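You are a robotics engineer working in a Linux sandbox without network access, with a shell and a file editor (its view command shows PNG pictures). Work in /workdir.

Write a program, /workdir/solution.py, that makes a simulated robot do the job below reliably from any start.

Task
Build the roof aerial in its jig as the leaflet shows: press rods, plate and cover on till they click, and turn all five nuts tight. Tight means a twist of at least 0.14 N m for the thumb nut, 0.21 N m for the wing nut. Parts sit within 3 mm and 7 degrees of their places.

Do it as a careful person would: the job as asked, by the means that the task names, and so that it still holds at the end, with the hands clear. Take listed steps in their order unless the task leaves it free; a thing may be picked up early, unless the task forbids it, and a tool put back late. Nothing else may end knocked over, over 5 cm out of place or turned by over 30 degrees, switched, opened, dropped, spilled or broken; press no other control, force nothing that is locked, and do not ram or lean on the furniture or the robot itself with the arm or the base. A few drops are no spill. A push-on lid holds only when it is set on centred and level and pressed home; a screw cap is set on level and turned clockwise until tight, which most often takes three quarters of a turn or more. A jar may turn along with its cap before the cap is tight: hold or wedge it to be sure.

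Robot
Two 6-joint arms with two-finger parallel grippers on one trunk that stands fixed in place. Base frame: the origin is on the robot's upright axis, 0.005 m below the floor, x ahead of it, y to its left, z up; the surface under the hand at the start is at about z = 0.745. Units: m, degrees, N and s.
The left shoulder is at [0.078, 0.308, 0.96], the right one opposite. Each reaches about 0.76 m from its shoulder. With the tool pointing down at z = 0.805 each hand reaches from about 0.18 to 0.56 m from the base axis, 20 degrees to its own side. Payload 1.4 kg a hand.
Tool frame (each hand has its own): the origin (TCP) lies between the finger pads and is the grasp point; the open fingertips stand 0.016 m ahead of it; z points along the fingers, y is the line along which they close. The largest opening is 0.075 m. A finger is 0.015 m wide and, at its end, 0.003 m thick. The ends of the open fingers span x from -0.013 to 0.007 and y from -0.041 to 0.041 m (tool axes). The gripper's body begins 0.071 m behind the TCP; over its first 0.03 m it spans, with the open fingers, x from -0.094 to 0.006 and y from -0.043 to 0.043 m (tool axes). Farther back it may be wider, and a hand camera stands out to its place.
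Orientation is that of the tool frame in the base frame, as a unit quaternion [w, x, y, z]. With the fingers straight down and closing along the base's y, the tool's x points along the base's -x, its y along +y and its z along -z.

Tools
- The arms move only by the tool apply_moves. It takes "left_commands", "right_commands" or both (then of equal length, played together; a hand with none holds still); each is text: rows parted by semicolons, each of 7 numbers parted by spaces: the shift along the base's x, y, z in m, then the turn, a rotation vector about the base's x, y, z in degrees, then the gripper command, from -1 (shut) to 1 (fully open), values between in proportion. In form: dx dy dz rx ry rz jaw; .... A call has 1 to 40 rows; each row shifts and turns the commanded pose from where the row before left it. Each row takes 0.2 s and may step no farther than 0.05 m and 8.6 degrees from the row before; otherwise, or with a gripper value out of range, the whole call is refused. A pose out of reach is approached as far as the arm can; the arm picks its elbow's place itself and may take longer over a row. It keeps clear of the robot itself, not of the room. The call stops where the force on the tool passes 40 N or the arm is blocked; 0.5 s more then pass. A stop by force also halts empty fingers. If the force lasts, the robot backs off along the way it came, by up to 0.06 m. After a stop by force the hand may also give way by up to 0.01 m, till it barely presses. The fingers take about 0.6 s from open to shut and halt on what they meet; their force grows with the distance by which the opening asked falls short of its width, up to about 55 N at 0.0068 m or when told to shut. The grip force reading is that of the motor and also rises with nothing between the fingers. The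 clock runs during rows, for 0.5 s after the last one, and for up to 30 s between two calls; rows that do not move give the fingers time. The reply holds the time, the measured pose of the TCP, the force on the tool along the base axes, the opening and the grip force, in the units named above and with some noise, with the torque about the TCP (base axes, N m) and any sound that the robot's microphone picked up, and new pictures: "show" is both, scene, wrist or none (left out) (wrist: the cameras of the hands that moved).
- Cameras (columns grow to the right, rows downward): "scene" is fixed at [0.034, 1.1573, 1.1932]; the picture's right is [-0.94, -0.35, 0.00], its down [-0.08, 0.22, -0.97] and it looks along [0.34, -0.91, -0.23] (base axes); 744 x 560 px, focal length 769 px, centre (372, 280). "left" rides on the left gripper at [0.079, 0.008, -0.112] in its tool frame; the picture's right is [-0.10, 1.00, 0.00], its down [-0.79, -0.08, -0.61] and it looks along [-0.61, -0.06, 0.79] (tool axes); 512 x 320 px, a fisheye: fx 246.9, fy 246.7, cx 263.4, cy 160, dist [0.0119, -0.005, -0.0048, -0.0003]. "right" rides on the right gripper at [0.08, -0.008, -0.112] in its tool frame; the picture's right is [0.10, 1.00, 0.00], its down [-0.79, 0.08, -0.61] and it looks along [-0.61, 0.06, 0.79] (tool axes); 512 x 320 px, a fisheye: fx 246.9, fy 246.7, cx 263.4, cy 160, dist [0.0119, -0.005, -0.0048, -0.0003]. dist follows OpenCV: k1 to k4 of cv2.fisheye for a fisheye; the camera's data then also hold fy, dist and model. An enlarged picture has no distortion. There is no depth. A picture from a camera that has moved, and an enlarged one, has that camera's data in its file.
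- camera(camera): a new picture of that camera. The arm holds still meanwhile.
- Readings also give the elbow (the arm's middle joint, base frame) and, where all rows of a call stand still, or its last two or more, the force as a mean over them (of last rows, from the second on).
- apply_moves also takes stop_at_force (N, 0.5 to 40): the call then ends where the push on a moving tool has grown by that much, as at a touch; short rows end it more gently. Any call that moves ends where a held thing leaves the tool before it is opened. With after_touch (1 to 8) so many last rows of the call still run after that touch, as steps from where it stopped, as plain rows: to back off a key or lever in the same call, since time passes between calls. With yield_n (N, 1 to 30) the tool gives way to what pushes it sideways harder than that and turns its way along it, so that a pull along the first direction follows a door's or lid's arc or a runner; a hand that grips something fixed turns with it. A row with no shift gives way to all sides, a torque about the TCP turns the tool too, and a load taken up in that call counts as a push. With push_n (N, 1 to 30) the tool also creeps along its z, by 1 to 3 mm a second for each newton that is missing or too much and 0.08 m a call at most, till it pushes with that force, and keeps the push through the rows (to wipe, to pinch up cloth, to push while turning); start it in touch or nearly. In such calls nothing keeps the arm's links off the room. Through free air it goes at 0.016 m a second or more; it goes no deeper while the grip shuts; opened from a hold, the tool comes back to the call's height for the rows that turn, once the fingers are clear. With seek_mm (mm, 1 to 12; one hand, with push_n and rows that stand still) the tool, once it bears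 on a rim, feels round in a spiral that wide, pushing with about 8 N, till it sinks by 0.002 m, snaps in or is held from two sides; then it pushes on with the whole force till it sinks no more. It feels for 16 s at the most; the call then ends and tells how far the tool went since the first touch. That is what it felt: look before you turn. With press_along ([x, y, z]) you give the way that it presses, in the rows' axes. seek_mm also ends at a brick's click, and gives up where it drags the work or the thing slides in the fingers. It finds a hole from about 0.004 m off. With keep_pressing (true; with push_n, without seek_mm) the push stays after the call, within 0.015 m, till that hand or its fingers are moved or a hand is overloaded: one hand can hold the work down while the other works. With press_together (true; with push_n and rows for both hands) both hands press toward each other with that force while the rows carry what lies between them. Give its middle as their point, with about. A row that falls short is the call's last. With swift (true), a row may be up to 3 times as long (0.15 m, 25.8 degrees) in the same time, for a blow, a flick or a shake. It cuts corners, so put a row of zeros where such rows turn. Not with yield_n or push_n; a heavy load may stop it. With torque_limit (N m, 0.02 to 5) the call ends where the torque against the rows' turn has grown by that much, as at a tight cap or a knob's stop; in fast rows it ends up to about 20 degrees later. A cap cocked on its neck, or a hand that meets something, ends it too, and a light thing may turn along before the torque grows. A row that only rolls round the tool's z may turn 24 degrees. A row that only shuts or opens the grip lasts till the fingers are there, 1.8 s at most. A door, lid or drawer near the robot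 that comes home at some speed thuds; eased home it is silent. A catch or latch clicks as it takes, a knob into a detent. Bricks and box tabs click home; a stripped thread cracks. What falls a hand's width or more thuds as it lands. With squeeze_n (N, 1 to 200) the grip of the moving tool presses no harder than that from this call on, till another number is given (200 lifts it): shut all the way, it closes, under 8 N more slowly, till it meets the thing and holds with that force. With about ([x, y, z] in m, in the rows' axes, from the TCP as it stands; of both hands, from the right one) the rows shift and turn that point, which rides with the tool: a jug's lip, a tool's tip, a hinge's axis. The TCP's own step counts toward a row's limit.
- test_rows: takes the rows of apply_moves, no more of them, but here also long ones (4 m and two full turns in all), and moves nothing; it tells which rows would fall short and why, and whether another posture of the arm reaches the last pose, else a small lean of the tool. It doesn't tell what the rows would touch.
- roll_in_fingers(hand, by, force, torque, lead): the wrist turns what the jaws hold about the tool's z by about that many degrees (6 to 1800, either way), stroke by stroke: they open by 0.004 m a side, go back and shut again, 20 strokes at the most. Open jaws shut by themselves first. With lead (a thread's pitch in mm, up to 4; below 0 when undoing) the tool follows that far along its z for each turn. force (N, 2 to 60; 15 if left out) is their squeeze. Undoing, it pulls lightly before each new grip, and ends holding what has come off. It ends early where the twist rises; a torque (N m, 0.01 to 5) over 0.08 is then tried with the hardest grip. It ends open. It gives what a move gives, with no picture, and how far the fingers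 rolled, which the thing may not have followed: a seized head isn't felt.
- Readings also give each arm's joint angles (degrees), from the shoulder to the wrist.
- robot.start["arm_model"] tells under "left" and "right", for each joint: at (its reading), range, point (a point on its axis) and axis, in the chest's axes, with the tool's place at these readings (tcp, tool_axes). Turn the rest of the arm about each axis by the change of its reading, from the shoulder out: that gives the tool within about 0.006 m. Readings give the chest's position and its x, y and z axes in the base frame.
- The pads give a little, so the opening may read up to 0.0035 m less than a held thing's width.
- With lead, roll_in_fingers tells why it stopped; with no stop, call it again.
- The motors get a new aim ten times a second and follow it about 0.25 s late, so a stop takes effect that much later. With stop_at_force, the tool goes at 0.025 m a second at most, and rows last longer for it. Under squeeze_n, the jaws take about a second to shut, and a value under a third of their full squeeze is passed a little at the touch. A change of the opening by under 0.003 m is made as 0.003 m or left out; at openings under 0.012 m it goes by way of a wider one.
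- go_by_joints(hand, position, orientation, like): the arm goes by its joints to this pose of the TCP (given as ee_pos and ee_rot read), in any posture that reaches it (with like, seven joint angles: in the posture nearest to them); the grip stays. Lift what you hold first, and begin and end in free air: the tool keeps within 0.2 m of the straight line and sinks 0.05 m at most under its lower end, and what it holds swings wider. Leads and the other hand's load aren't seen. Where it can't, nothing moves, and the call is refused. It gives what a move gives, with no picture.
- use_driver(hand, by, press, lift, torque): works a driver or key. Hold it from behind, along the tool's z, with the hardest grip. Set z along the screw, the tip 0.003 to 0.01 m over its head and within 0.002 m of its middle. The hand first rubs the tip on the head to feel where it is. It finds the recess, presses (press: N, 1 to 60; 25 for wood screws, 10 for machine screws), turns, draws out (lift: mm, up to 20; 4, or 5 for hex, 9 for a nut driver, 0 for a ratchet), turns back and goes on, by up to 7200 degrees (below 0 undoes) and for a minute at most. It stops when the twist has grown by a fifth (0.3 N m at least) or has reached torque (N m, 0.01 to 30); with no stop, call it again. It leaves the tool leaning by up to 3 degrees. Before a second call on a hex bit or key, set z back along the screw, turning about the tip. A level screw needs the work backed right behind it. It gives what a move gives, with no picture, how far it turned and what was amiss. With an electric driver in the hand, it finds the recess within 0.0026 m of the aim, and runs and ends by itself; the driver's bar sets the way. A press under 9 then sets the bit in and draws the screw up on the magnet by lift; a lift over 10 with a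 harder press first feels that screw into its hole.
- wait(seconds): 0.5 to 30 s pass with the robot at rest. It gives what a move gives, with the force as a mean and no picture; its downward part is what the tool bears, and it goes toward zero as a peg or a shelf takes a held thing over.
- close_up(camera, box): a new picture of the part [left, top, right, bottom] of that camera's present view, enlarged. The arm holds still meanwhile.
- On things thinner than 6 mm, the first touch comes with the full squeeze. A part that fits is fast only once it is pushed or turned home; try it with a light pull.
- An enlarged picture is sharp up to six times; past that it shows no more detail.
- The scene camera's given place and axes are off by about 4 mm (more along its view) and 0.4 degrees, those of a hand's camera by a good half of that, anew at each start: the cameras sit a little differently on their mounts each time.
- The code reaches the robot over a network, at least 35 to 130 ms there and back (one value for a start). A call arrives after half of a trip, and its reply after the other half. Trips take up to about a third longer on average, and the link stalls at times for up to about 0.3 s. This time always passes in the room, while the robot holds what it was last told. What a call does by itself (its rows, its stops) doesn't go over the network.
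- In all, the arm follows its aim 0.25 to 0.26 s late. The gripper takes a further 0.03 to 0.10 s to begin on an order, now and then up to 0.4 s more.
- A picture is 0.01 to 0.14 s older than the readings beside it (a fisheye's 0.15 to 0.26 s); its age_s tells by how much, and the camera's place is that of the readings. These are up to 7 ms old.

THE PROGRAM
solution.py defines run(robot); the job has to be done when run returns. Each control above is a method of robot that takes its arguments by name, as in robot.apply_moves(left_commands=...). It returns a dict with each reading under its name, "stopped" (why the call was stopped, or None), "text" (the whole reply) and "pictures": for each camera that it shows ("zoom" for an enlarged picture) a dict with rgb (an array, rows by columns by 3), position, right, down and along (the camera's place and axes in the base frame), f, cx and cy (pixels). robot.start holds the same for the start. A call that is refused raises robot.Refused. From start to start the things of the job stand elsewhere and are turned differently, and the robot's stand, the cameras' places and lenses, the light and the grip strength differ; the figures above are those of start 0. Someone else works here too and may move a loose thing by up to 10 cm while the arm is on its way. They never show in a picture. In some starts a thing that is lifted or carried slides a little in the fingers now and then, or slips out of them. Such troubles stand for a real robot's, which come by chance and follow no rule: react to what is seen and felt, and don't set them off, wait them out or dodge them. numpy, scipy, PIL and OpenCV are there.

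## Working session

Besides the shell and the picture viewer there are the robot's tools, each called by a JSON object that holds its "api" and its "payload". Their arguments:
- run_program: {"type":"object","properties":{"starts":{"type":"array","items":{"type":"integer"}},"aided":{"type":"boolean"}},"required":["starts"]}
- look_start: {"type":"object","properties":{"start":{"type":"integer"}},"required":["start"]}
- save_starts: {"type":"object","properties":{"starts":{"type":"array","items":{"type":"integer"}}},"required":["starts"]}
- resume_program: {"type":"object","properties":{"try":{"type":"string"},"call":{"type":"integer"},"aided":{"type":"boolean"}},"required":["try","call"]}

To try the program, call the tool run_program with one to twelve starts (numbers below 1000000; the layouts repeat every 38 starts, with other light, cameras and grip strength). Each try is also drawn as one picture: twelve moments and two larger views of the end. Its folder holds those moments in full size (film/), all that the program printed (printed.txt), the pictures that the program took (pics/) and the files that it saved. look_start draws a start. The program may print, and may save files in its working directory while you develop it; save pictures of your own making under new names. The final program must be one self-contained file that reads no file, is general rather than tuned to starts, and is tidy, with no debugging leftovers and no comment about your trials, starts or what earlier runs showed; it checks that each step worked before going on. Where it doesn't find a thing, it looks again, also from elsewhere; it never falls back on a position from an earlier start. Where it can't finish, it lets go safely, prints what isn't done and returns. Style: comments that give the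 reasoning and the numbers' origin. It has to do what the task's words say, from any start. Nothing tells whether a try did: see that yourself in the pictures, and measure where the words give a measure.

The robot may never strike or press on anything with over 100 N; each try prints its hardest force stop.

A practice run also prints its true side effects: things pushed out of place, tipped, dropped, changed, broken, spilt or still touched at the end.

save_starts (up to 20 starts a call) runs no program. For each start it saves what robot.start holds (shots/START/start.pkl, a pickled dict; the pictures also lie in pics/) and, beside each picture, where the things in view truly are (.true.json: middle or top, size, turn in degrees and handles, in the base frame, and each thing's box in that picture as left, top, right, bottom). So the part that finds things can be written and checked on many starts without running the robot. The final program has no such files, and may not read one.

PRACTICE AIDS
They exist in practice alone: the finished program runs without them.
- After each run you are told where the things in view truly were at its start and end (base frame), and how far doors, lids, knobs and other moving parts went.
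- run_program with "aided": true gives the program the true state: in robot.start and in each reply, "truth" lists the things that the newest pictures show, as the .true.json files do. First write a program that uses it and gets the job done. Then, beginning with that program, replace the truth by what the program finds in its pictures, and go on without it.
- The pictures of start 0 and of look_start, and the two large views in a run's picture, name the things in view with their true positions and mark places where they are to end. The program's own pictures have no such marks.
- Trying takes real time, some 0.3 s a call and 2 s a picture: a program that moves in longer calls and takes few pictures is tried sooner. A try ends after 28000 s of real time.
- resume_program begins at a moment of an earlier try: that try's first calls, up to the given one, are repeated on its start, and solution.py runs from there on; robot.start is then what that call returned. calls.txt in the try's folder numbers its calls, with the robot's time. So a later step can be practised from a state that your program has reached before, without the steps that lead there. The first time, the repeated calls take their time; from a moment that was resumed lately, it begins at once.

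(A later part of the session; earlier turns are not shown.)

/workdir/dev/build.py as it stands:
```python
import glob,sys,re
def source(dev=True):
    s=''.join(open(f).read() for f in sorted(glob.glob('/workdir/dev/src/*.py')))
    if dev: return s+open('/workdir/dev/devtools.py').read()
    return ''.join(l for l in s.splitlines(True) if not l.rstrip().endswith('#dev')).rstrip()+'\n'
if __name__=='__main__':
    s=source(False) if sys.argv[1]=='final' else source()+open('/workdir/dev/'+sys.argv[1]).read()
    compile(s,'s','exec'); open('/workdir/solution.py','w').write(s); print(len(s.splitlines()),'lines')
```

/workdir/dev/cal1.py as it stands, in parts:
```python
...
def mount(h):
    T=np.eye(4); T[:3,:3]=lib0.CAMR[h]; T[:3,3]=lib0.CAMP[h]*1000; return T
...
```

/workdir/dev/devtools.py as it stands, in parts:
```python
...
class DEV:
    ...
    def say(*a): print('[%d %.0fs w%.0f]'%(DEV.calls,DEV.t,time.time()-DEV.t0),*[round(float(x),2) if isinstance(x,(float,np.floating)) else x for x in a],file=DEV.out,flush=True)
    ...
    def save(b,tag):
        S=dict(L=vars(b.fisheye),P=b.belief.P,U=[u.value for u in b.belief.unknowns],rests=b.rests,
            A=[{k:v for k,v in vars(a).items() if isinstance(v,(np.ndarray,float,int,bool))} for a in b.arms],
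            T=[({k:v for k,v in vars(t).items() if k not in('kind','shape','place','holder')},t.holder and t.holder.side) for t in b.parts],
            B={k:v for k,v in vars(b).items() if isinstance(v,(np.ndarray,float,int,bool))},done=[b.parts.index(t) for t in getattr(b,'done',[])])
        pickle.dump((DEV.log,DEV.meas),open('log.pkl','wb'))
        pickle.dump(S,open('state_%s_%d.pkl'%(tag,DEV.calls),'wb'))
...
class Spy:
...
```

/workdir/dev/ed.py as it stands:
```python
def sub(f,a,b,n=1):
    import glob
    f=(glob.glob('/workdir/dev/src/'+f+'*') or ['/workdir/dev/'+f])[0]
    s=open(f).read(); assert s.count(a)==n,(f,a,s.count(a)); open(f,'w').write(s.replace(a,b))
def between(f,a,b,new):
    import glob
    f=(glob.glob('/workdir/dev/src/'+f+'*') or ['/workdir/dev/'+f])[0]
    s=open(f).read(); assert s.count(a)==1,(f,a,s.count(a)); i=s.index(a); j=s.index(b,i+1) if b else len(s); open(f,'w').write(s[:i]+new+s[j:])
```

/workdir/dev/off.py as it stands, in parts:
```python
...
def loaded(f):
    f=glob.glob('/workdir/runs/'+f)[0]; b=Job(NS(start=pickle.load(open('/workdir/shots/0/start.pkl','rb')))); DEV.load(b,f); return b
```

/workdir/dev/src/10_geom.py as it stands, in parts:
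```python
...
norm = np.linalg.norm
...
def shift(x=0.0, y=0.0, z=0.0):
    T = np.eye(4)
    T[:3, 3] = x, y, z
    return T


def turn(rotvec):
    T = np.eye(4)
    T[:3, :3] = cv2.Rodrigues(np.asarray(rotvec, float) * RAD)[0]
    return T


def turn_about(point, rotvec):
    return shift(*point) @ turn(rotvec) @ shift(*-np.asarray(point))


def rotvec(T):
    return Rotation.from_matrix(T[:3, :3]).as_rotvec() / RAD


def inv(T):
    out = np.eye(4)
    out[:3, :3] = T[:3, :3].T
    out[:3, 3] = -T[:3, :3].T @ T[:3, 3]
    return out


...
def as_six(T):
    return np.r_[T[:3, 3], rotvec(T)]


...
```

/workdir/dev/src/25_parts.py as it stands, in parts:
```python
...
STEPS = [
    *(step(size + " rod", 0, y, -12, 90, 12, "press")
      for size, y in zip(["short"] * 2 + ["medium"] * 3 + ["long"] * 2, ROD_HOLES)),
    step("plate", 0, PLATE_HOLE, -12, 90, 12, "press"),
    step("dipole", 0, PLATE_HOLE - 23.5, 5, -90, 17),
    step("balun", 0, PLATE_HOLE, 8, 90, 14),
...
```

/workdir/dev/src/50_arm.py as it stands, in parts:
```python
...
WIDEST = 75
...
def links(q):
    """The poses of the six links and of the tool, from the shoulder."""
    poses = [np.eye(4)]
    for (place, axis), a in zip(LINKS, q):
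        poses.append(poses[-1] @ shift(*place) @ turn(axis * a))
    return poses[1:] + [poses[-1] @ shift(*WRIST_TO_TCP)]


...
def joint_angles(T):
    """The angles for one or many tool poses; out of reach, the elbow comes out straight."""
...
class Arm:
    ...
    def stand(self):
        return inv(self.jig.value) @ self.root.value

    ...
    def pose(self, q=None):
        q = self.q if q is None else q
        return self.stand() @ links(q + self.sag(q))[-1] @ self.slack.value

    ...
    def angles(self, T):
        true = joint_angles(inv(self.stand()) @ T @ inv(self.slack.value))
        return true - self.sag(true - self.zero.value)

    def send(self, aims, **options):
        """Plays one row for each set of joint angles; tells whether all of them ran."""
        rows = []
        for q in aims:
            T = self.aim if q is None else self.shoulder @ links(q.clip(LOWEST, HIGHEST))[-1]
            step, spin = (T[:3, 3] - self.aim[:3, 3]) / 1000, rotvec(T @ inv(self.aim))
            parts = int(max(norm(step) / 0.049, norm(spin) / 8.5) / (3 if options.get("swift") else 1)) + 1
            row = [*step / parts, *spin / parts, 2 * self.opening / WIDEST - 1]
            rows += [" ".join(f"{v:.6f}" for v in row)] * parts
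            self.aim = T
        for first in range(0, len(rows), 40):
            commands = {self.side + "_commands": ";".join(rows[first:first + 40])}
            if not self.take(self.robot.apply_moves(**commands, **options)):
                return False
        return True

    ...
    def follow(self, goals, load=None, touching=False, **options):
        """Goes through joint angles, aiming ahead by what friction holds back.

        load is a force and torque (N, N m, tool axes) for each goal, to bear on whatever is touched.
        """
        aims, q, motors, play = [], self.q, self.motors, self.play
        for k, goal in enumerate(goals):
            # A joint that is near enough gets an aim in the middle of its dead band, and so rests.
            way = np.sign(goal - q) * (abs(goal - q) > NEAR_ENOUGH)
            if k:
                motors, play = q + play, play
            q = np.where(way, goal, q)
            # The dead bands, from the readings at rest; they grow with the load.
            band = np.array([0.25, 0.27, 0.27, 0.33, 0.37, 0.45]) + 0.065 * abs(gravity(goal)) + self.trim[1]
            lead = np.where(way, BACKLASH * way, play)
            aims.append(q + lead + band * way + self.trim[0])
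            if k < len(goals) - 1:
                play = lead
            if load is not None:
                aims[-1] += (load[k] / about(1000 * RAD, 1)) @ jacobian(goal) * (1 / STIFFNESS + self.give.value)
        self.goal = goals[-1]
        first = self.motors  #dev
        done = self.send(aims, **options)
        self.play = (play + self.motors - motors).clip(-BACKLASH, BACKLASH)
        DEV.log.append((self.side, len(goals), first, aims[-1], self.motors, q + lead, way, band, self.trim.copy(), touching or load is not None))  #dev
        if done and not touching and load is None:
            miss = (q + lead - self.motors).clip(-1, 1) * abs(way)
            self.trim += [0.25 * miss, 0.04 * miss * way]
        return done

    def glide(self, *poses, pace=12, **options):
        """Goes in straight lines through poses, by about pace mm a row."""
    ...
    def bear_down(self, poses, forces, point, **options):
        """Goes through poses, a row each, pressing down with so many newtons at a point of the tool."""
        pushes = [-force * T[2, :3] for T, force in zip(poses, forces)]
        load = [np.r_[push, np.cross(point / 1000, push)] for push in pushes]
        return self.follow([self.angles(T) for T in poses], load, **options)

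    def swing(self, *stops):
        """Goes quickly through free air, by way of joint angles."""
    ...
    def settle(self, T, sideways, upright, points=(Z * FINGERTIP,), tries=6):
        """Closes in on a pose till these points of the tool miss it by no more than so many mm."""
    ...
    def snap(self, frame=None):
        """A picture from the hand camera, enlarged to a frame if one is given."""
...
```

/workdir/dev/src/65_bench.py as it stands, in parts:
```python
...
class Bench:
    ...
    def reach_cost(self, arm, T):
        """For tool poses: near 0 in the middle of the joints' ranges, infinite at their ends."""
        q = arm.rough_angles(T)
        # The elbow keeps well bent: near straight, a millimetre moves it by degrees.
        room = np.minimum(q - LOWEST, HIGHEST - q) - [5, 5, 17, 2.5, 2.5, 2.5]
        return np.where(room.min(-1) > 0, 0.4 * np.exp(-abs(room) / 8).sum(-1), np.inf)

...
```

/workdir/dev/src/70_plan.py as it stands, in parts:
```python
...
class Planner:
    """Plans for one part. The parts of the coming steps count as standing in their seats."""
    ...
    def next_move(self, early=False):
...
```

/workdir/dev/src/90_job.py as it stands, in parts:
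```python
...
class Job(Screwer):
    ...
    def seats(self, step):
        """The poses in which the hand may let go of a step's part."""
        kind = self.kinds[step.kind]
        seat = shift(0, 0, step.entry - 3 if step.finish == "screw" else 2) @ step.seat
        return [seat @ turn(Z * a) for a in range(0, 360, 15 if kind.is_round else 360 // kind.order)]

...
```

```bash
cd /workdir/dev && sed -n 56,68p src/87_screw.py; cat off.py ed.py v.sh; cat t21.py | head -60; ls ../runs | tail -20; ls ../runs/031_start5 | grep -v '^f\|^m' | head -40
```

```text
        DEV.say("    down", at(arm.pose(), Z * 16) - at(tool(0), Z * 16), arm.reply[arm.side + "_wrist_force"])  #dev
        arm.jaws(0)
        if not arm.grips(stroke.grip):
            self.leave_nut(arm, thing, stroke)
            raise Mishap("the fingers missed the nut")

    def twist(self, arm, thing, angles, **options):
        """Turns the hand about the nut's axis; returns how far it got and the torque that it then bears."""
        T, axis = arm.pose(), thing.pose()[:3, 3]
        # The aerial weighs under 3 N and lies loose in the jig, so the hand keeps it down.
        arm.bear_down([shift(0, 0, -a * LEAD) @ turn_about(axis, Z * -a) @ T for a in angles],
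                      [2] * len(angles), at(inv(T), axis), **options)
        turned = (-rotvec(arm.pose() @ inv(T))[2] + 20) % 360 - 20
import os
os.environ['OPENBLAS_NUM_THREADS']='1'
import build,glob,json
open('/tmp/dev_%d.py'%os.getpid(),'w').write(build.source())
exec(compile(build.source(),'/tmp/dev_%d.py'%os.getpid(),'exec'))
from types import SimpleNamespace as NS
_k=[]
_mk=make_kinds
def make_kinds():
    if not _k: _k.append(_mk())
    return _k[0]
def offline(s,cls=None):
    st=pickle.load(open(f'/workdir/shots/{s}/start.pkl','rb'))
    tr=list({(t['name'],tuple(t['centre'])):t for f in glob.glob(f'/workdir/shots/{s}/pics/*.true.json') for t in json.load(open(f))['things']}.values())
    b=(cls or Bench)(NS(start=st)); J=truth_jig(tr); b.stand.value=J
    for k,T in truth_poses(b.kinds,tr,J):
        t=next(t for t in b.parts if t.kind is k and not t.known); t.known=True; t.place.value=k.grounded(T) if abs(at(T,k.shape.corners)[:,2].min())<1.5 else T
    return b
def loaded(f):
    f=glob.glob('/workdir/runs/'+f)[0]; b=Job(NS(start=pickle.load(open('/workdir/shots/0/start.pkl','rb')))); DEV.load(b,f); return b
def sub(f,a,b,n=1):
    import glob
    f=(glob.glob('/workdir/dev/src/'+f+'*') or ['/workdir/dev/'+f])[0]
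    s=open(f).read(); assert s.count(a)==n,(f,a,s.count(a)); open(f,'w').write(s.replace(a,b))
def between(f,a,b,new):
    import glob
    f=(glob.glob('/workdir/dev/src/'+f+'*') or ['/workdir/dev/'+f])[0]
    s=open(f).read(); assert s.count(a)==1,(f,a,s.count(a)); i=s.index(a); j=s.index(b,i+1) if b else len(s); open(f,'w').write(s[:i]+new+s[j:])
#!/bin/bash
# v.sh RUN [extra exclude]: condensed log
grep -v "blob\|  fit \|swing\|\] part \|fingers \(left\|right\)\|rough jig\|   lift${2:+\\|$2}" /workdir/runs/$1/out.txt | sed 's/ M \[[^]]*\]//; s/  */ /g' | cut -c1-200
from t20 import *
for r,k in(('033_start0',1),('033_start15',1),('033_start19',1),('033_start8',0)):
    M,arm,J=load(r,k); M.sort(key=lambda m:m['motors'][5])
    p,R,c=fitit(M,arm,J,[True]*len(M) if k else [m['motors'][2]>60 for m in M])
    print(r,k,c,p[0],p[1],p[2],p[3],as_six(inv(arm.given_mount)@arm.mount.value))
    for m,x in zip(M,R): print('   ',m['motors'].round().astype(int),x)
021_start10
022_start10
023_start10
024_start10
025_start45
026_start10
027_start10
028_start10
029_start10
030_start10
031_start1
031_start5
032_start1
032_start5
033_start0
033_start1
033_start15
033_start18
033_start19
033_start8
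calls.txt
out.txt
pics
printed.txt
solution.py
state_k0_111.pkl
state_k10_927.pkl
state_k11_1092.pkl
state_k12_1469.pkl
state_k13_1499.pkl
state_k14_1499.pkl
state_k15_1718.pkl
state_k16_1739.pkl
state_k17_1762.pkl
state_k1_143.pkl
state_k2_177.pkl
state_k3_215.pkl
state_k4_253.pkl
state_k5_302.pkl
state_k6_730.pkl
state_k7_780.pkl
state_k8_802.pkl
state_k9_836.pkl
state_s_76.pkl
```

```bash
cd /workdir/dev && ./v.sh 031_start5 | awk -F'[][ ]' '$2>=1080 && $2<=1135' | head -60; sed -n 1094,1110p ../runs/031_start5/calls.txt | cut -c1-420; cat t13.py
```

```text
[1080 1308s w2210] stroke right -290 240 22.4 5.0 2157.74
[1082 1313s w2214] nut [ 0.3 -0.4 0.9 -0.1 -0.1 0.4]
[1082 1313s w2214] settle 0 [-1.6 -0.3 2.8]
[1083 1315s w2216] down [0.7 1. 1.2] [-0.8, 0.5, 0.3]
[1085 1317s w2225] !! apply_moves ['stopped in row 3 (right hand): the torque grew by the amount asked; the commanded pose is now the measured one']
[1085 1317s w2225] twist 240.0 16.37 [ 0.7 -0.2 0.3] [1.0, 1.6, 1.2] Mz -0.17 19.8
[1086 1318s w2230] twist 8 6.09 [-0.9 0. -0.4] [-2.4, -2.6, 1.1] Mz 0.24 19.8
[1087 1319s w2234] twist 8 5.61 [-0.3 -0.1 -0.6] [-1.7, -1.6, 1.4] Mz 0.29 19.8
[1088 1320s w2238] twist 8 5.23 [-0.3 0.8 -0.1] [-2.8, -3.8, 2.3] Mz 0.26 19.8
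[1089 1320s w2242] twist 8 4.74 [-0.1 -0.1 0.1] [-1.7, -3.1, 1.2] Mz 0.39 19.8
[1092 1323s w2246] tight [ 0.1 -0.3 0.5 0. -0.1 -38.3]
[1092 1323s w2246] DONE thumb nut [0.3 0.5 0.1]
[1092 1323s w2246] STEP 12 cover
[1092 1323s w2246] plan cover 1.99 left final [-112.2 61.2 -0. ] -> [ 0. -4.1 53. ] up 0 0 w 52.56 tip [ 1.1 1.4 12.2] lean 13 13
[1103 1340s w2259] settle 5 [4.2 2.7 0.4]
[1107 1345s w2262] settle 2 [3.9 2.6 0.4]
[1108 1346s w2264] gap 51.5 52.56 54.7
[1114 1354s w2276] seen [ 2.7 3.1 24.7 0.1 0.2 -0.5] F [2.7, -2.4, -1.0] gap 51.2
[1119 1360s w2282] settle 4 [ 2. 4.5 -2.5]
[1120 1362s w2284] sink 17 [ 0.3 5.6 14.4 0.6 0.4 -0.5] F [0.7, 0.0, -0.2] gap 51.2
[1121 1364s w2289] sink 1 [ 4.4 2. 5. -0.2 -0.2 -0.3] F [0.3, 1.0, 3.8] gap 51.2
[1124 1366s w2295] seen [ 3.4 5. 24. 0.2 0.3 -0.5] F [-0.1, 0.6, -0.5] gap 51.2
[1129 1372s w2301] settle 4 [ 2.2 3.3 -1.4]
[1130 1374s w2303] sink 17 [ 1.4 4.6 13.8 0.6 0.3 -0.4] F [1.9, -1.8, -0.3] gap 51.2
[1131 1376s w2308] sink 1 [ 3.7 1.8 5.4 0. -0.3 -0.4] F [-0.8, 1.0, 4.5] gap 51.2
[1134 1378s w2313] seen [ 2.8 3.1 23.2 0.2 0.2 -0.7] F [-0.6, 0.2, -0.9] gap 51.2
1094 1327.4 s apply_moves
1095 1332.4 s apply_moves
1096 1332.5 s close_up
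1097 1334.0 s apply_moves
1098 1335.1 s apply_moves
1099 1336.1 s apply_moves
1100 1337.1 s apply_moves
1101 1338.1 s apply_moves
1102 1339.2 s apply_moves
1103 1340.3 s apply_moves
1104 1341.7 s apply_moves
1105 1342.8 s apply_moves
1106 1343.8 s apply_moves
1107 1344.8 s apply_moves
1108 1346.3 s apply_moves
1109 1348.7 s apply_moves
1110 1348.8 s close_up
from off import *
np.set_printoptions(precision=2)
for r in ('031_start1','031_start5'):
    for f in sorted(glob.glob(f'../runs/{r}/state_*'),key=lambda f:int(f[:-4].split('_')[-1]))[:15]:
        S=pickle.load(open(f,'rb'))
        print(f[8:],*[x for a in S['A'] for x in (a['trim'][0],a['trim'][1][:4],a['adrift'])])
```

```bash
cd /workdir/dev && cat > t22.py <<'E'
from off import *
np.set_printoptions(precision=2)
for f in ('state_s_*','state_k5_*','state_k6_*','state_k7_*','state_k9_*','state_k10_*','state_k11_*','state_k12_*','state_k13_*','state_k15_*'):
    b=loaded('031_start5/'+f)
    for a in b.arms:
        print(f,a.side,'aimq-mot',joint_angles(inv(a.shoulder)@a.aim)-a.motors,'goal-q',a.goal-a.q,'trim',a.trim[0],a.trim[1],a.adrift)
b=loaded('031_start5/state_k11_*')
print(as_six(b.stand.value))
th=b.parts[12]
c,m=Planner(b,th,b.seats(STEPS[12])).next_move()
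print(m.arm.angles(th.pose()@m.grip.T),m.arm.angles(m.target@m.grip.T))
E
python t22.py; grep '!!' ../runs/031_start5/out.txt | cut -c1-220 | head -70
```

```text
state_s_* left aimq-mot [ 0.24 -0.55 -0.48  0.31 -0.05  0.35] goal-q [-0.06  0.1   0.21 -0.06 -0.02  0.41] trim [ 0.04 -0.02 -0.05  0.   -0.   -0.13] [-0.01  0.   -0.   -0.    0.01 -0.01] False
state_s_* right aimq-mot [ 0.02 -0.5   0.17  0.5  -0.42  0.44] goal-q [ 0.23  0.45 -0.57  0.26 -0.04 -0.07] trim [ 0.08 -0.07 -0.01 -0.07 -0.02  0.04] [-0.03 -0.02  0.    0.06  0.03 -0.03] False
state_k5_* left aimq-mot [ 0.54 -0.39  0.47  0.22 -0.17 -0.56] goal-q [ 0.13  0.49 -0.14  0.02 -0.04 -0.03] trim [ 0.19 -0.16  0.04 -0.21 -0.12 -0.11] [ 0.01 -0.02 -0.06  0.07  0.   -0.02] False
state_k5_* right aimq-mot [ 0.01 -0.36 -0.17  0.11 -0.04  0.12] goal-q [ 0.04 -0.33  0.   -0.02 -0.1   0.01] trim [-0.    0.06 -0.07  0.13 -0.02  0.11] [-0.02  0.01  0.06  0.03  0.03 -0.02] False
state_k6_* left aimq-mot [ 0.92 -0.37  0.1   0.32 -0.53 -0.95] goal-q [ 0.43  0.23 -0.53  0.01 -0.03 -0.2 ] trim [ 0.35 -0.13  0.07 -0.13 -0.09 -0.38] [ 0.01 -0.19 -0.18  0.09  0.05 -0.02] False
state_k6_* right aimq-mot [-0.09 -0.18 -0.56  0.3  -0.09  0.24] goal-q [-0.   -0.15 -0.31  0.09  0.07  0.19] trim [ 0.02  0.06 -0.15  0.11 -0.06 -0.03] [-0.02 -0.08 -0.09  0.01  0.1  -0.03] False
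state_k7_* left aimq-mot [ 0.92 -0.37  0.1   0.32 -0.53 -0.95] goal-q [ 0.43  0.23 -0.53  0.01 -0.03 -0.2 ] trim [ 0.35 -0.13  0.07 -0.13 -0.09 -0.38] [ 0.01 -0.19 -0.18  0.09  0.05 -0.02] False
state_k7_* right aimq-mot [-0.05 -0.24 -0.44  0.2   0.05  0.16] goal-q [ 0.01 -0.17 -0.05 -0.02  0.08  0.09] trim [-0.01  0.04 -0.38  0.2   0.   -0.01] [-0.01 -0.1  -0.07 -0.    0.09 -0.03] False
state_k9_* left aimq-mot [ 0.12 -0.94  0.82 -0.58  0.05 -0.34] goal-q [ 0.03 -0.67  0.6  -0.42  0.1   0.25] trim [ 0.43 -0.17  0.21 -0.16 -0.13 -0.46] [-0.   -0.2  -0.21  0.09  0.04 -0.03] False
state_k9_* right aimq-mot [-0.46 -0.64  0.47  0.3   0.47  0.57] goal-q [-0.19 -0.08  0.62 -0.18  0.38  0.05] trim [-0.08 -0.11 -0.18  0.08  0.    0.09] [ 0.   -0.12 -0.04  0.    0.09 -0.01] False
state_k10_* left aimq-mot [ 0.43 -0.59  0.53  0.15  0.24  0.19] goal-q [-0.25 -0.02 -0.07 -0.13 -0.04  0.24] trim [ 0.37 -0.17  0.2  -0.2  -0.15 -0.4 ] [-0.01 -0.19 -0.21  0.09  0.04 -0.02] False
state_k10_* right aimq-mot [-0.07  0.13 -1.6   0.87  0.02 -0.84] goal-q [-0.    0.24 -1.41  0.79  0.06 -0.82] trim [-0.09 -0.11 -0.09 -0.02 -0.04  0.11] [-0.   -0.13 -0.05  0.02  0.09 -0.02] True
state_k11_* left aimq-mot [ 0.3  -0.99  0.86  0.14 -0.12  0.22] goal-q [-0.23 -0.39  0.27 -0.11  0.31  1.05] trim [ 0.23 -0.31  0.28 -0.21  0.04 -0.15] [-0.01 -0.19 -0.2   0.08  0.01 -0.06] False
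state_k11_* right aimq-mot [-0.27 -0.23 -0.57  0.67  0.02 -0.64] goal-q [-0.   -0.08 -0.24  0.48 -0.06 -0.54] trim [-0.04 -0.09 -0.23  0.08 -0.02  0.03] [-0.03 -0.12 -0.07  0.03  0.08  0.03] True
state_k12_* left aimq-mot [ 1.5  -1.67  1.41  0.41 -0.89 -0.57] goal-q [ 1.15 -0.17 -0.63  0.53 -0.45 -0.24] trim [ 0.34 -1.2   1.47 -0.59 -0.09  0.04] [ 0.05 -0.24 -0.21  0.19  0.04 -0.02] False
state_k12_* right aimq-mot [ 0.02 -0.64  0.13 -0.05  0.04 -0.04] goal-q [-0.04 -0.42  0.16 -0.06  0.01  0.12] trim [-0.03 -0.12 -0.03 -0.09 -0.    0.1 ] [-0.01 -0.12 -0.1   0.04  0.08  0.01] False
state_k13_* left aimq-mot [ 1.5  -1.67  1.41  0.41 -0.89 -0.57] goal-q [ 1.15 -0.17 -0.63  0.53 -0.45 -0.24] trim [ 0.34 -1.2   1.47 -0.59 -0.09  0.04] [ 0.05 -0.24 -0.21  0.19  0.04 -0.02] False
state_k13_* right aimq-mot [ 0.12 -0.72  0.2   0.03  0.08 -0.07] goal-q [-0.13 -0.44  0.12  0.05  0.06 -0.06] trim [-0.07 -0.18  0.08 -0.12  0.02  0.06] [-0.01 -0.12 -0.08  0.04  0.07  0.  ] False
state_k15_* left aimq-mot [ 1.25 -1.63  1.58  0.21 -0.28  0.27] goal-q [ 0.72 -0.11 -0.24  0.12 -0.25 -0.82] trim [ 0.34 -1.21  1.57 -0.41  0.04  0.41] [ 0.15 -0.25 -0.41  0.18  0.04 -0.01] False
state_k15_* right aimq-mot [-0.02 -0.51 -0.15  0.18 -0.1   0.04] goal-q [ 0.03 -0.06 -0.62  0.4  -0.07 -0.03] trim [-0.15 -0.35  0.58 -0.32  0.07  0.08] [-0.01 -0.19 -0.19  0.11  0.09 -0.01] False
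[ 373.61 -105.78  746.39    0.      0.04   -5.16]
[1092 0s w4] plan cover 1.99 left final [-112.17   61.18   -0.04] -> [ 0.  -4.1 53. ] up 0 0 w 52.56 tip [ 1.13  1.38 12.2 ] lean 13 13
[-60.24  45.96  87.12  52.17 -10.42 -88.76] [-49.8   56.85  54.1   53.26   1.29  44.19]
[107 132s w193]   !! apply_moves ['heard: snap']
[139 168s w250]   !! apply_moves ['heard: snap']
[173 207s w312]   !! apply_moves ['heard: snap']
[211 252s w376]   !! apply_moves ['heard: snap']
[249 296s w434]   !! apply_moves ['heard: snap']
[298 370s w534]   !! apply_moves ['heard: snap']
[726 771s w1063]   !! apply_moves ['heard: snap']
[776 837s w1152]   !! apply_moves ['heard: snap']
[922 1077s w1746]   !! apply_moves ['stopped in row 3 (right hand): the torque grew by the amount asked; the commanded pose is now the measured one']
[1085 1317s w2225]   !! apply_moves ['stopped in row 3 (right hand): the torque grew by the amount asked; the commanded pose is now the measured one']
[1465 1790s w2920]   !! apply_moves ['heard: snap']
[1880 2255s w4226]   !! apply_moves ['stops so far: 1, the hardest at 40 N', 'stopped in row 7 (right hand): the force on the tool passed its limit at 40 N (the readings are from after the stop); the commanded pose is no
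[1881 2256s w4232]   !! go_by_joints ['stops so far: 1, the hardest at 40 N']
[1882 2258s w4244]   !! apply_moves ['stops so far: 1, the hardest at 40 N']
[1884 2262s w4265]   !! apply_moves ['stops so far: 2, the hardest at 41 N', 'stopped in row 15 (right hand): the force on the tool passed its limit at 41 N (the readings are from after the stop); the commanded pose is n
[1885 2265s w4282]   !! apply_moves ['stops so far: 3, the hardest at 41 N', 'stopped in row 13 (right hand): the force on the tool passed its limit at 40 N (the readings are from after the stop); the commanded pose is n
[1886 2268s w4300]   !! apply_moves ['stops so far: 4, the hardest at 41 N', 'stopped in row 14 (right hand): the force on the tool passed its limit at 40 N (the readings are from after the stop); the commanded pose is n
[1887 2272s w4318]   !! apply_moves ['stops so far: 5, the hardest at 42 N', 'stopped in row 16 (right hand): the force on the tool passed its limit at 42 N (the readings are from after the stop); the commanded pose is n
[1888 2273s w4322]   !! apply_moves ['stops so far: 5, the hardest at 42 N']
[1889 2275s w4328]   !! apply_moves ['stops so far: 5, the hardest at 42 N']
[1891 2276s w4330]   !! go_by_joints ['stops so far: 5, the hardest at 42 N']
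[1892 2278s w4331]   !! apply_moves ['stops so far: 5, the hardest at 42 N']
[1898 2281s w4336]   !! apply_moves ['stops so far: 5, the hardest at 42 N']
[1904 2284s w4342]   !! apply_moves ['stops so far: 5, the hardest at 42 N']
[1910 2287s w4347]   !! apply_moves ['stops so far: 5, the hardest at 42 N']
[1917 2291s w4354]   !! apply_moves ['stops so far: 5, the hardest at 42 N']
[1925 2295s w4361]   !! apply_moves ['stops so far: 5, the hardest at 42 N']
[1931 2298s w4367]   !! apply_moves ['stops so far: 5, the hardest at 42 N']
[1937 2302s w4373]   !! apply_moves ['stops so far: 5, the hardest at 42 N']
[1945 2307s w4381]   !! apply_moves ['stops so far: 5, the hardest at 42 N']
[1946 2310s w4383]   !! apply_moves ['stops so far: 5, the hardest at 42 N']
[1952 2313s w4388]   !! apply_moves ['stops so far: 5, the hardest at 42 N']
[1970 2320s w4406]   !! apply_moves ['stops so far: 5, the hardest at 42 N']
[1981 2326s w4417]   !! apply_moves ['stops so far: 5, the hardest at 42 N']
[1988 2329s w4424]   !! apply_moves ['stops so far: 5, the hardest at 42 N']
[1992 2332s w4427]   !! apply_moves ['stops so far: 5, the hardest at 42 N']
[1996 2334s w4431]   !! apply_moves ['stops so far: 5, the hardest at 42 N']
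[1997 2337s w4432]   !! apply_moves ['stops so far: 5, the hardest at 42 N']
[2003 2339s w4438]   !! apply_moves ['stops so far: 5, the hardest at 42 N']
[2008 2342s w4442]   !! apply_moves ['stops so far: 5, the hardest at 42 N']
[2014 2346s w4448]   !! apply_moves ['stops so far: 5, the hardest at 42 N']
[2021 2352s w4456]   !! apply_moves ['stops so far: 5, the hardest at 42 N']
[2033 2360s w4470]   !! apply_moves ['stops so far: 5, the hardest at 42 N']
[2039 2365s w4477]   !! apply_moves ['stops so far: 5, the hardest at 42 N']
[2047 2372s w4486]   !! apply_moves ['stops so far: 5, the hardest at 42 N']
[2054 2375s w4492]   !! apply_moves ['stops so far: 5, the hardest at 42 N']
[2059 2380s w4498]   !! apply_moves ['stops so far: 5, the hardest at 42 N']
[2072 2388s w4515]   !! apply_moves ['stops so far: 5, the hardest at 42 N']
[2077 2394s w4522]   !! apply_moves ['stops so far: 5, the hardest at 42 N']
[2084 2400s w4531]   !! apply_moves ['stops so far: 5, the hardest at 42 N']
[2085 2404s w4534]   !! apply_moves ['stops so far: 5, the hardest at 42 N']
[2092 2407s w4541]   !! apply_moves ['stops so far: 5, the hardest at 42 N']
[2099 2411s w4548]   !! apply_moves ['stops so far: 5, the hardest at 42 N']
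[2112 2416s w4560]   !! apply_moves ['stops so far: 5, the hardest at 42 N']
[2118 2419s w4566]   !! apply_moves ['stops so far: 5, the hardest at 42 N']
[2126 2423s w4573]   !! apply_moves ['stops so far: 5, the hardest at 42 N']
[2131 2426s w4578]   !! apply_moves ['stops so far: 5, the hardest at 42 N']
[2142 2430s w4588]   !! apply_moves ['stops so far: 5, the hardest at 42 N']
[2148 2434s w4594]   !! apply_moves ['stops so far: 5, the hardest at 42 N']
[2152 2436s w4597]   !! apply_moves ['stops so far: 5, the hardest at 42 N']
[2156 2438s w4600]   !! apply_moves ['stops so far: 5, the hardest at 42 N']
[2160 2441s w4604]   !! apply_moves ['stops so far: 5, the hardest at 42 N']
[2164 2447s w4614]   !! apply_moves ['stops so far: 5, the hardest at 42 N']
[2165 2450s w4615]   !! apply_moves ['stops so far: 5, the hardest at 42 N']
[2167 2451s w4617]   !! apply_moves ['stops so far: 5, the hardest at 42 N']
[2168 2453s w4618]   !! apply_moves ['stops so far: 5, the hardest at 42 N']
[2169 2454s w4619]   !! apply_moves ['stops so far: 5, the hardest at 42 N']
[2170 2456s w4621]   !! apply_moves ['stops so far: 5, the hardest at 42 N']
[2172 2461s w4627]   !! apply_moves ['stops so far: 5, the hardest at 42 N']
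[2174 2462s w4629]   !! apply_moves ['stops so far: 5, the hardest at 42 N']
```

```bash
cd /workdir/dev && ./v.sh 031_start5 | awk -F'[][ ]' '$2>=1135 && $2<=1469' | grep -v "sink\|seen" | cut -c1-170 | head -70; ./v.sh 031_start5 | awk -F'[][ ]' '$2>=700 && $2<=850' | grep "settle\|plan\|STEP" | cut -c1-100
```

```text
[1139 1384s w2319] settle 4 [ 3.1 2.4 -1.2]
[1149 1396s w2337] settle 4 [ 2.7 4.6 -2.9]
[1159 1408s w2357] settle 4 [ 2.3 4.9 -3.5]
[1169 1421s w2376] settle 4 [3.8 1.8 1.5]
[1179 1433s w2398] settle 4 [ 3.2 3.3 -1.7]
[1189 1445s w2418] settle 4 [ 3.6 3.3 -2.2]
[1199 1457s w2437] settle 4 [5.2 2.6 0.9]
[1209 1470s w2457] settle 4 [ 4. 2.4 -1.5]
[1219 1482s w2476] settle 4 [4.3 3.3 2.3]
[1229 1494s w2495] settle 4 [ 4. 4.5 -3. ]
[1232 1500s w2505] MISHAP it doesn't go on
[1238 1509s w2517] settle 1 [3.6 1.7 1.8]
[1241 1512s w2520] plan cover 1.55 left final [ 58.6 383.2 -0. ] -> [ 0. -4.1 53. ] up 0 0 w 50.0 tip [ 0. 2.7 12.5] lean 20 20
[1244 1516s w2523] settle 0 [0.8 1.2 0.2]
[1248 1520s w2526] settle 2 [3. 1.4 1.3]
[1249 1522s w2530] gap 49.2 50.0 54.5
[1260 1535s w2550] settle 4 [ 1. 3.8 -2.3]
[1270 1547s w2567] settle 4 [ 2.5 3.4 -3.2]
[1280 1559s w2585] settle 4 [ 3. 1.5 -0.7]
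[1290 1571s w2604] settle 4 [ 2.4 3.9 -1.2]
[1300 1584s w2623] settle 4 [ 2. 3.6 -2.5]
[1310 1596s w2640] settle 4 [2.6 2.5 0.7]
[1320 1608s w2658] settle 4 [2.3 0.4 2.4]
[1330 1620s w2676] settle 4 [ 0.7 4.2 -4.6]
[1340 1632s w2695] settle 4 [ 1.8 1.6 -0.8]
[1350 1644s w2714] settle 4 [ 1.8 1.7 -3.3]
[1360 1657s w2732] settle 4 [ 2.5 1.6 -1.8]
[1370 1669s w2748] settle 4 [ 2.5 0.1 -0.6]
[1373 1674s w2759] MISHAP it doesn't go on
[1379 1683s w2770] settle 1 [1.5 1. 0.5]
[1382 1686s w2773] plan cover 1.55 left final [115.5 343. -0.1] -> [ 0. -4.1 53. ] up 0 0 w 50.0 tip [ 0. 2.7 12.5] lean 20 20
[1385 1689s w2776] settle 0 [0.5 0.5 0.4]
[1389 1694s w2779] settle 2 [1.9 0.4 1.9]
[1390 1695s w2780] gap 49.2 50.0 54.6
[1401 1709s w2798] settle 4 [-0. 1.5 -2. ]
[1411 1721s w2815] settle 4 [ 1.3 1.8 -1.7]
[1416 1728s w2826] end [ 4.3 -0.3 3.1 0. 3. -0.7]
[1416 1728s w2826] MISHAP it sits askew
[1416 1728s w2826] plan cover 1.06 right final [ 4.3 -4.4 54.1] -> [ 0. -4.1 53. ] up 3 0 w 50.0 tip [ 0. 0. 12.] lean 3 0
[1420 1738s w2833] settle 0 [0.9 0.5 2.4]
[1421 1739s w2835] settle 0 [ 0. -0. 0.2]
[1422 1741s w2839] gap 49.2 50.0 54.4
[1432 1750s w2855] settle 4 [-0.1 -0.4 -0. ]
[1440 1760s w2872] settle 3 [-0.1 -0.4 0.2]
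[1450 1773s w2891] settle 4 [ 0.4 -0.9 0.6]
[1455 1780s w2902] end [-0.4 0.2 1.7 0. -0.1 0.1]
[1459 1785s w2906] settle 1 [0.2 0.3 1.7]
[1465 1790s w2920] !! apply_moves ['heard: snap']
[1465 1790s w2920] pressed 19 ['snap'] [-0.3 0.1 -3.8] [-0.5, -0.4, 15.1]
[1469 1795s w2927] end [ -0.3 -0.5 0.8 0.5 0.5 179.8]
[1469 1795s w2927] DONE cover [0.5 0.8 0.5]
[1469 1795s w2927] STEP 13 reflector
[1469 1795s w2927] plan saddle 1.14 right final [ 78.9 -214.3 0. ] -> [ 0. -228.1 48. ] up 0 0 w 24.0 tip [-16. 0. 3.] lean 0 0
[1469 1795s w2927] plan strap 1.06 right final [ 140.9 -214.1 10.1] -> [ 0. -228.1 62. ] up 1 0 w 24.0 tip [0. 0. 5.] lean 1 0
[1469 1795s w2927] plan reflector 1.67 right final [ 0. -420.9 3.1] -> [ 0. -119.9 36.5] up 0 0 w 27.8 tip [3.3 0. 9.5] lean 10 10
[700 736s w1013] settle 2 [-3.9 0.1 -2.1]
[712 750s w1033] settle 4 [-0.5 1.1 -2.5]
[721 766s w1052] settle 0 [-0.2 0.5 0.2]
[730 775s w1069] STEP 7 plate
[730 775s w1070] plan washer 2.23 right final [ -79.9 -154.4 8.7] -> [ 0. -142.1 52. ] up 0 0 w 23.2
[730 775s w1070] plan wing nut NONE [ 39.9 -135.2 6.8 -82.8 37.5 -38.7]
[730 775s w1071] plan wing nut 4.25 right via [ 39.9 -135.2 6.8] -> [ 65. -138. 2.3] up 89 20 w 32.6
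[733 782s w1076] settle 0 [-1. 0.1 -0.2]
[734 784s w1077] settle 0 [-0. 0.2 0. ]
[741 794s w1089] settle 0 [-0.7 -0.2 -0.1]
[744 797s w1092] plan wing nut 1.46 right final [ 63.9 -140.2 0. ] -> [ 0. -262.1 71. ] up 0 0 w 32.
[744 797s w1092] plan plate 1.94 right final [-112.4 266.8 0. ] -> [ 0. -4.1 36. ] up 0 0 w 50.0 tip
[747 804s w1097] settle 0 [-1.1 -0.7 1.4]
[748 805s w1098] settle 0 [-0.1 0.2 0.9]
[760 820s w1116] settle 4 [ 0.4 -0.8 0. ]
[768 830s w1133] settle 0 [0.6 0.5 2.4]
[780 841s w1161] STEP 8 dipole
[780 841s w1161] plan dipole 1.03 right final [ 0.9 -341. 8. ] -> [ 0. -27.6 53. ] up 1 0 w 6.47 tip
[783 846s w1165] settle 0 [ 0.3 -0.1 1. ]
[786 850s w1167] settle 2 [-0.2 -0.3 0.7]
[797 863s w1188] settle 4 [ 0. 0.1 -0.2]
[802 870s w1204] STEP 9 balun
[802 870s w1204] plan balun 1.89 left final [134.7 240.8 9.2] -> [ 0. -4.1 56. ] up 0 0 w 11.4 tip [
[806 879s w1210] settle 0 [0.2 1.2 1.2]
[810 883s w1214] settle 2 [ 0.6 -0.2 1.5]
[822 898s w1234] settle 4 [ 1.5 -1.5 2.5]
[831 908s w1252] settle 4 [ 0.7 0.5 -0.5]
[836 915s w1270] STEP 10 thumb nut
[836 915s w1270] plan thumb nut 1.03 right final [ 113.3 -118.6 0. ] -> [21. -4.1 65. ] up 0 0 w 22.
[836 915s w1270] plan thumb nut 1.58 left final [134.8 147.4 -0. ] -> [21. -4.1 65. ] up 0 0 w 22.34
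[840 924s w1278] settle 0 [-0.1 0. 1.9]
[841 926s w1279] settle 0 [-0.3 -0.4 0.9]
[850 936s w1295] settle 2 [-0.1 -0.2 -0.1]
```

```bash
cd /workdir/dev && cat > t22.py <<'E'
from off import *
np.set_printoptions(precision=3)
for f in ('state_k11_*','state_k12_*'):
    b=loaded('031_start5/'+f)
    for a in b.arms:
        q=np.array([-49.8*a.sign,56.85,54.1,53.26,1.29,44.19]); T=a.pose(q)
        print(a.side,a.angles(T)-q,as_six(inv(a.shoulder)@a.root.value),a.zero.value,a.give.value,as_six(a.slack.value),np.linalg.det(a.stand()),as_six(inv(a.given_mount)@a.mount.value))
E
python t22.py; grep -n "" ../runs/031_start5/out.txt | awk -F'[][ ]' '$2>=1092 && $2<=1125' | cut -c1-200
```

```text
left [-0.    -0.001  0.003  0.026 -0.     0.   ] [ 1.709  0.064 -1.595 -0.048 -0.43   0.016] [ 0.02  -0.558  0.443  2.196 -0.354 -0.347] [0.    0.061 0.064 0.766 1.15  0.   ] [ 0.     0.005 -0.    -0.    -0.    -0.   ] 1.000000000000001 [-0.649 -0.431 -1.953  0.12   0.124 -0.132]
right [-0.    -0.     0.002  0.029 -0.    -0.   ] [-1.698 -0.853 -0.408  0.348 -0.974  0.096] [ 0.128  0.349  0.285  1.716 -0.33  -1.363] [0.    0.047 0.055 0.949 1.085 0.   ] [ 0.795  0.857  0.429 -0.033  0.02  -0.01 ] 0.9999999999999967 [ 0.335 -2.907 -0.71   0.099 -0.305  0.166]
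left [ 0.    -0.001  0.003  0.028 -0.     0.   ] [ 2.479  0.042 -1.407 -0.038 -0.427 -0.016] [-0.022 -0.786  0.557  2.134 -0.401 -0.35 ] [0.    0.069 0.072 0.74  1.291 0.   ] [-0.001  0.002 -0.    -0.     0.    -0.   ] 1.0000000000000042 [-0.62  -0.298 -1.736  0.147  0.112 -0.089]
right [-0.    -0.     0.002  0.03  -0.    -0.   ] [-2.188 -0.809 -0.309  0.332 -0.982  0.041] [ 0.056  0.239  0.333  1.699 -0.315 -1.259] [0.    0.051 0.058 0.924 1.118 0.   ] [-0.024  0.004  0.151  0.003 -0.005 -0.018] 0.9999999999999896 [ 0.435 -2.936 -0.709  0.09  -0.356  0.245]
1115:[1092 1323s w2246]   fit 545 r jig  sc 0.74 len 63 d [0.2 1.  0.2] [-0. -0. -0.] sur 2.31
1116:[1092 1323s w2246]   fit 546 r plate  sc 0.81 len 319 d [0.2 0.5 0.1] [-0.1  0.  -0.1] sur 2.4
1117:[1092 1323s w2246]   fit 547 r balun  sc 0.67 len 150 d [0.1 0.6 0.1] [ 0.3  0.2 -0.1] sur 3.77
1118:[1092 1323s w2246]   fit 548 r thumb nut  sc 0.72 len 138 d [-0.3 -0.3  0. ] [ 0.1 -0.   0.2] sur 1.45
1119:[1092 1323s w2246]      tight [  0.1  -0.3   0.5   0.   -0.1 -38.3]
1120:[1092 1323s w2246] DONE thumb nut [0.3 0.5 0.1]
1121:[1092 1323s w2246] STEP 12 cover
1122:[1092 1323s w2246] plan cover 1.99 left final [-112.2   61.2   -0. ] -> [ 0.  -4.1 53. ] up 0 0 w 52.56 tip [ 1.1  1.4 12.2] lean 13 13
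1123:[1093 1324s w2247] swing right 0
1124:[1094 1327s w2249] swing left 2
1125:[1096 1332s w2253]   fit 549 l cover  sc 0.82 len 396 d [ 0.6 -0.1 -0.3] [-0.1  0.  -0.2] sur 1.16
1126:[1103 1340s w2259]    settle 5 [4.2 2.7 0.4]
1127:[1107 1345s w2262]    settle 2 [3.9 2.6 0.4]
1128:[1108 1346s w2264]    gap 51.5 52.56 54.7
1129:[1108 1346s w2264]    lift (array([-8.,  0.,  3.]), array([-8.,  0., 41.])) -0.57
1130:[1110 1349s w2268]   fit 550 l cover held sc 0.84 len 287 d [-0.4 -0.4  0.8] [ 0.  -0.1 -0.8] sur 1.12
1131:[1110 1349s w2268] swing left 5
1132:[1112 1353s w2273]   fit 551 l jig  sc 0.71 len 25 d [-0.4  0.  -0.2] [ 0.  0. -0.] sur 1.05
1133:[1112 1353s w2273]   fit 552 l plate  sc 0.8 len 51 d [ 0.   0.4 -0.2] [ 0.  -0.1 -0.2] sur 1.18
1134:[1112 1353s w2273]   fit 553 l balun  sc 0.77 len 55 d [-0.  -0.1  0. ] [-0.  -0.   0.1] sur 0.38
1135:[1112 1353s w2273]   fit 554 l cover held sc 0.82 len 289 d [ 0.1  0.  -0.1] [0.  0.1 0. ] sur 0.5
1136:[1114 1354s w2276]   fit 555 l jig  sc 0.69 len 24 d [-0.8 -0.  -0.5] [ 0.  0. -0.] sur 2.79
1137:[1114 1354s w2276]   fit 556 l plate  sc 0.69 len 72 d [ 0.1 -1.1 -0. ] [-0.  -0.   0.6] sur 4.78
1138:[1114 1354s w2276]   fit 557 l balun  sc 0.0 len 0 d [0. 0. 0.] [0. 0. 0.] sur None
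1139:[1114 1354s w2276]   fit 558 l cover held sc 0.84 len 289 d [-0. -0.  0.] [-0.1  0.  -0. ] sur 0.34
1140:[1114 1354s w2276]      seen [ 2.7  3.1 24.7  0.1  0.2 -0.5] F [2.7, -2.4, -1.0] M [0.01, 0.03, -0.01] gap 51.2
1141:[1119 1360s w2282]    settle 4 [ 2.   4.5 -2.5]
1142:[1120 1362s w2284]      sink 17 [ 0.3  5.6 14.4  0.6  0.4 -0.5] F [0.7, 0.0, -0.2] M [-0.03, 0.01, -0.02] gap 51.2
1143:[1121 1364s w2289]      sink 1 [ 4.4  2.   5.  -0.2 -0.2 -0.3] F [0.3, 1.0, 3.8] M [0.06, 0.05, 0.0] gap 51.2
1144:[1124 1366s w2295]   fit 559 l jig  sc 0.67 len 20 d [-0.3  0.  -0.2] [ 0.  0. -0.] sur 1.04
1145:[1124 1366s w2295]   fit 560 l plate  sc 0.75 len 70 d [-0.5 -0.5 -0.2] [ 0.1 -0.1  0.1] sur 1.97
1146:[1124 1366s w2295]   fit 561 l balun  sc 0.0 len 0 d [-0.  0.  0.] [0. 0. 0.] sur None
1147:[1124 1366s w2295]   fit 562 l cover held sc 0.81 len 289 d [ 0.1 -0.1 -0.2] [-0.5  0.1 -0.2] sur 1.3
1148:[1124 1366s w2295]      seen [ 3.4  5.  24.   0.2  0.3 -0.5] F [-0.1, 0.6, -0.5] M [0.02, -0.02, -0.04] gap 51.2
```

```bash
cd /workdir/dev && cat > r9.py <<'E'
def run(robot):
    DEV.out=open('out.txt','w')
    np.set_printoptions(precision=2)
    import traceback
    b=Job(Spy(robot)); a=b.arms[0]
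    def off():
        # mean of approaches from both sides
        q=a.goal.copy(); r=[]
        for s in (1,-1):
            a.send([q+2*s]*2); a.send([q+s,q,q,q]); r.append(a.motors)
        T=a.shoulder@links(np.mean(r,0))[-1]
        return np.r_[T[:3,3]-a.aim[:3,3],rotvec(T@inv(a.aim))]
    try:
        b.arms[1].swing(b.arms[1].aside)
        q=np.array([-49.8,40,54.1,65,1.29,44.19])
        a.swing(q); DEV.say('start',off())
        for row in ('0.00004 0 0 0 0 0','0 0.00014 0 0 0 0','0.00004 0 0.001 0 0 0','0 0 0 0 0 0.04','0 0 0 0 0 0.004'):
            v=np.array(row.split(),float)
            for _ in range(3):
                b.robot.apply_moves(left_commands=';'.join([row+' 1']*38+[' '.join('%.6f'%x for x in -v*38)+' 1']))
            DEV.say(row,off())
        T=a.pose(q)
        for k in range(4):
            for _ in range(15): a.glide(shift(*np.random.normal(size=3))@T)
            a.goal=q; DEV.say('glides',off())
        for k in range(2):
            for _ in range(8):
                a.bear_down([shift(0,0,-h)@T for h in (1,2,3,4,6,8,8)],[0]*6+[1.5],Z*20); a.glide(T,touching=True); a.snap([100,100,200,200])
            a.goal=q; DEV.say('sinks',off())
        for k in range(3):
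            for _ in range(5):
                a.swing(a.aside); a.swing(q)
            a.goal=q; DEV.say('swings',off())
    except Exception: DEV.say(traceback.format_exc())
E
python build.py r9.py
```

```text
2383 lines
```

{"api": "run_program", "payload": {"starts": [5], "aided": true}}

```text
start 5: the program ran to its end; ended at 448 s after 215 calls; force stops 0; side effects: none; picture: runs/034_start5/film.png
truly, at the start (base frame, m): dipole loop middle [0.355, -0.446, 0.762], turned -95.0 degrees; balun board middle [0.542, 0.122, 0.763], turned -5.0 degrees; reflector grid middle [0.348, -0.525, 0.804], turned 85.0 degrees; nylon washer middle [0.292, -0.252, 0.758], turned -95.0 degrees; mast saddle middle [0.446, -0.327, 0.753], turned -95.0 degrees; mast strap middle [0.508, -0.332, 0.765], turned -95.0 degrees; short director rod middle [0.338, 0.317, 0.759], turned -95.0 degrees; short director rod middle [0.501, 0.226, 0.759], turned -95.0 degrees; medium director rod middle [0.332, 0.241, 0.759], turned -95.0 degrees; medium director rod middle [0.504, 0.263, 0.759], turned -95.0 degrees; medium director rod middle [0.342, 0.355, 0.759], turned -95.0 degrees; long director rod middle [0.335, 0.279, 0.759], turned -95.0 degrees; long director rod middle [0.62, 0.191, 0.754], turned -29.0 degrees; terminal plate middle [0.297, 0.17, 0.763], turned -145.0 degrees; thumb nut middle [0.447, -0.121, 0.754], turned -59.0 degrees; thumb nut middle [0.533, 0.029, 0.754], turned -148.0 degrees
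truly, at the end (base frame, m): dipole loop middle [0.355, -0.446, 0.762], turned -95.0 degrees; balun board middle [0.542, 0.122, 0.763], turned -5.0 degrees; reflector grid middle [0.348, -0.525, 0.804], turned 85.0 degrees; nylon washer middle [0.292, -0.252, 0.758], turned -95.0 degrees; mast saddle middle [0.446, -0.327, 0.753], turned -95.0 degrees; mast strap middle [0.508, -0.332, 0.765], turned -95.0 degrees; short director rod middle [0.338, 0.317, 0.759], turned -95.0 degrees; short director rod middle [0.501, 0.226, 0.759], turned -95.0 degrees; medium director rod middle [0.332, 0.241, 0.759], turned -95.0 degrees; medium director rod middle [0.504, 0.263, 0.759], turned -95.0 degrees; medium director rod middle [0.342, 0.355, 0.759], turned -95.0 degrees; long director rod middle [0.335, 0.279, 0.759], turned -95.0 degrees; long director rod middle [0.62, 0.191, 0.754], turned -29.0 degrees; terminal plate middle [0.297, 0.17, 0.763], turned -145.0 degrees; thumb nut middle [0.447, -0.121, 0.754], turned -59.0 degrees; thumb nut middle [0.533, 0.029, 0.754], turned -148.0 degrees
```

```bash
cd /workdir/runs && cat $(ls -d 0*_start5 | tail -1)/out.txt | cut -c1-200
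```

```text
[6 12s w11] start [-1.72 -0.94 -0.03  0.11  0.11  0.13]
[13 42s w28] 0.00004 0 0 0 0 0 [-4.74 -0.87 -0.39 -0.06  0.1   0.05]
[20 72s w46] 0 0.00014 0 0 0 0 [-6.05 -4.48 -1.56  0.29  0.1   0.1 ]
[27 102s w64] 0.00004 0 0.001 0 0 0 [-9.55 -3.96 -1.77  0.06  0.28  0.16]
[34 132s w81] 0 0 0 0 0 0.04 [-9.31 -5.5   0.31 -0.19  0.06  0.15]
[41 162s w98] 0 0 0 0 0 0.004 [-7.89 -4.38 -0.96  0.03 -0.05 -0.21]
[60 184s w112] glides [-9.66 -4.81 -1.41  0.13  0.16 -0.4 ]
[79 205s w128] glides [-9.96 -4.35 -0.48  0.18  0.15 -0.39]
[98 226s w142] glides [-9.   -3.92 -3.5   0.39  0.18 -0.13]
[117 247s w158] glides [-8.78 -4.78 -0.87  0.16  0.18 -0.22]
[145 280s w185] sinks [-11.03  -3.49  -4.72   0.62   0.47  -0.02]
[173 312s w212] sinks [-11.68  -2.78  -2.8    0.27   0.17  -0.2 ]
[187 357s w241] swings [-10.66  -1.56  -3.75   0.43   0.37   0.03]
[201 402s w271] swings [-10.81  -4.01  -3.07   0.27   0.31  -0.1 ]
[215 448s w300] swings [-10.04  -2.33  -3.28   0.27   0.31  -0.1 ]
```

```bash
cd /workdir/dev && cat > e.py <<'E'
from ed import *
between('50','''            step, spin = (T[:3, 3] - self.aim[:3, 3]) / 1000''','''        for first in range(0, len(rows), 40):''','''            size = max(norm((T - self.aim)[:3, 3]) / 49, norm(rotvec(T @ inv(self.aim))) / 8.5)
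            for left in range(int(size / (3 if options.get("swift") else 1)) + 1, 0, -1):
                # The robot takes a row to 0.1 mm and 0.01 degrees; the aim follows what it takes.
                step = ((T - self.aim)[:3, 3] / left).round(1)
                spin = (rotvec(T @ inv(self.aim)) / left).round(2)
                self.aim = shift(*step) @ turn_about(self.aim[:3, 3], spin) @ self.aim
                rows.append(" ".join(f"{v:.4f}" for v in [*step / 1000, *spin, 2 * self.opening / WIDEST - 1]))
''')
sub('50',"DEV.log.append((self.side, len(goals), first, aims[-1], self.motors, q + lead, way, band, self.trim.copy(), touching or load is not None))  #dev","DEV.log.append(dict(side=self.side, n=len(goals), first=first, goal=self.goal, q=self.q, trim=self.trim.copy(), touch=touching or load is not None, swift=options.get('swift'), call=DEV.calls))  #dev")
sub('50',"first = self.motors  #dev","first = self.q  #dev")
sub('50',"self.trim += [0.25 * miss, 0.04 * miss * way]","self.trim += [0 * miss, 0 * miss * way]")
E
python e.py; cat > r9.py <<'E'
def run(robot):
    DEV.out=open('out.txt','w')
    np.set_printoptions(precision=2)
    import traceback
    b=Job(Spy(robot)); R=np.random.default_rng(1)
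    try:
      for a in b.arms: a.swing(a.aside)
      for a in b.arms:
        for _ in range(22):
            while True:
                T=shift(R.uniform(-150,100),R.uniform(-100,300)*a.sign,170)@turn(Y*(180-R.uniform(0,20)))@turn(Z*R.uniform(-90,90))
                if np.isfinite(b.reach_cost(a,T)): break
            a.swing(a.angles(T)); T=shift(0,0,-12)@T
            a.glide(T)
            for k in range(2):
                T=shift(*R.normal(size=2)*0.7,-1.5)@T
                a.settle(T,0.45,1.3,tries=6)
        a.swing(a.aside)
      DEV.save(b,'s')
    except Exception: DEV.say(traceback.format_exc())
E
python build.py r9.py
```

```text
2371 lines
```

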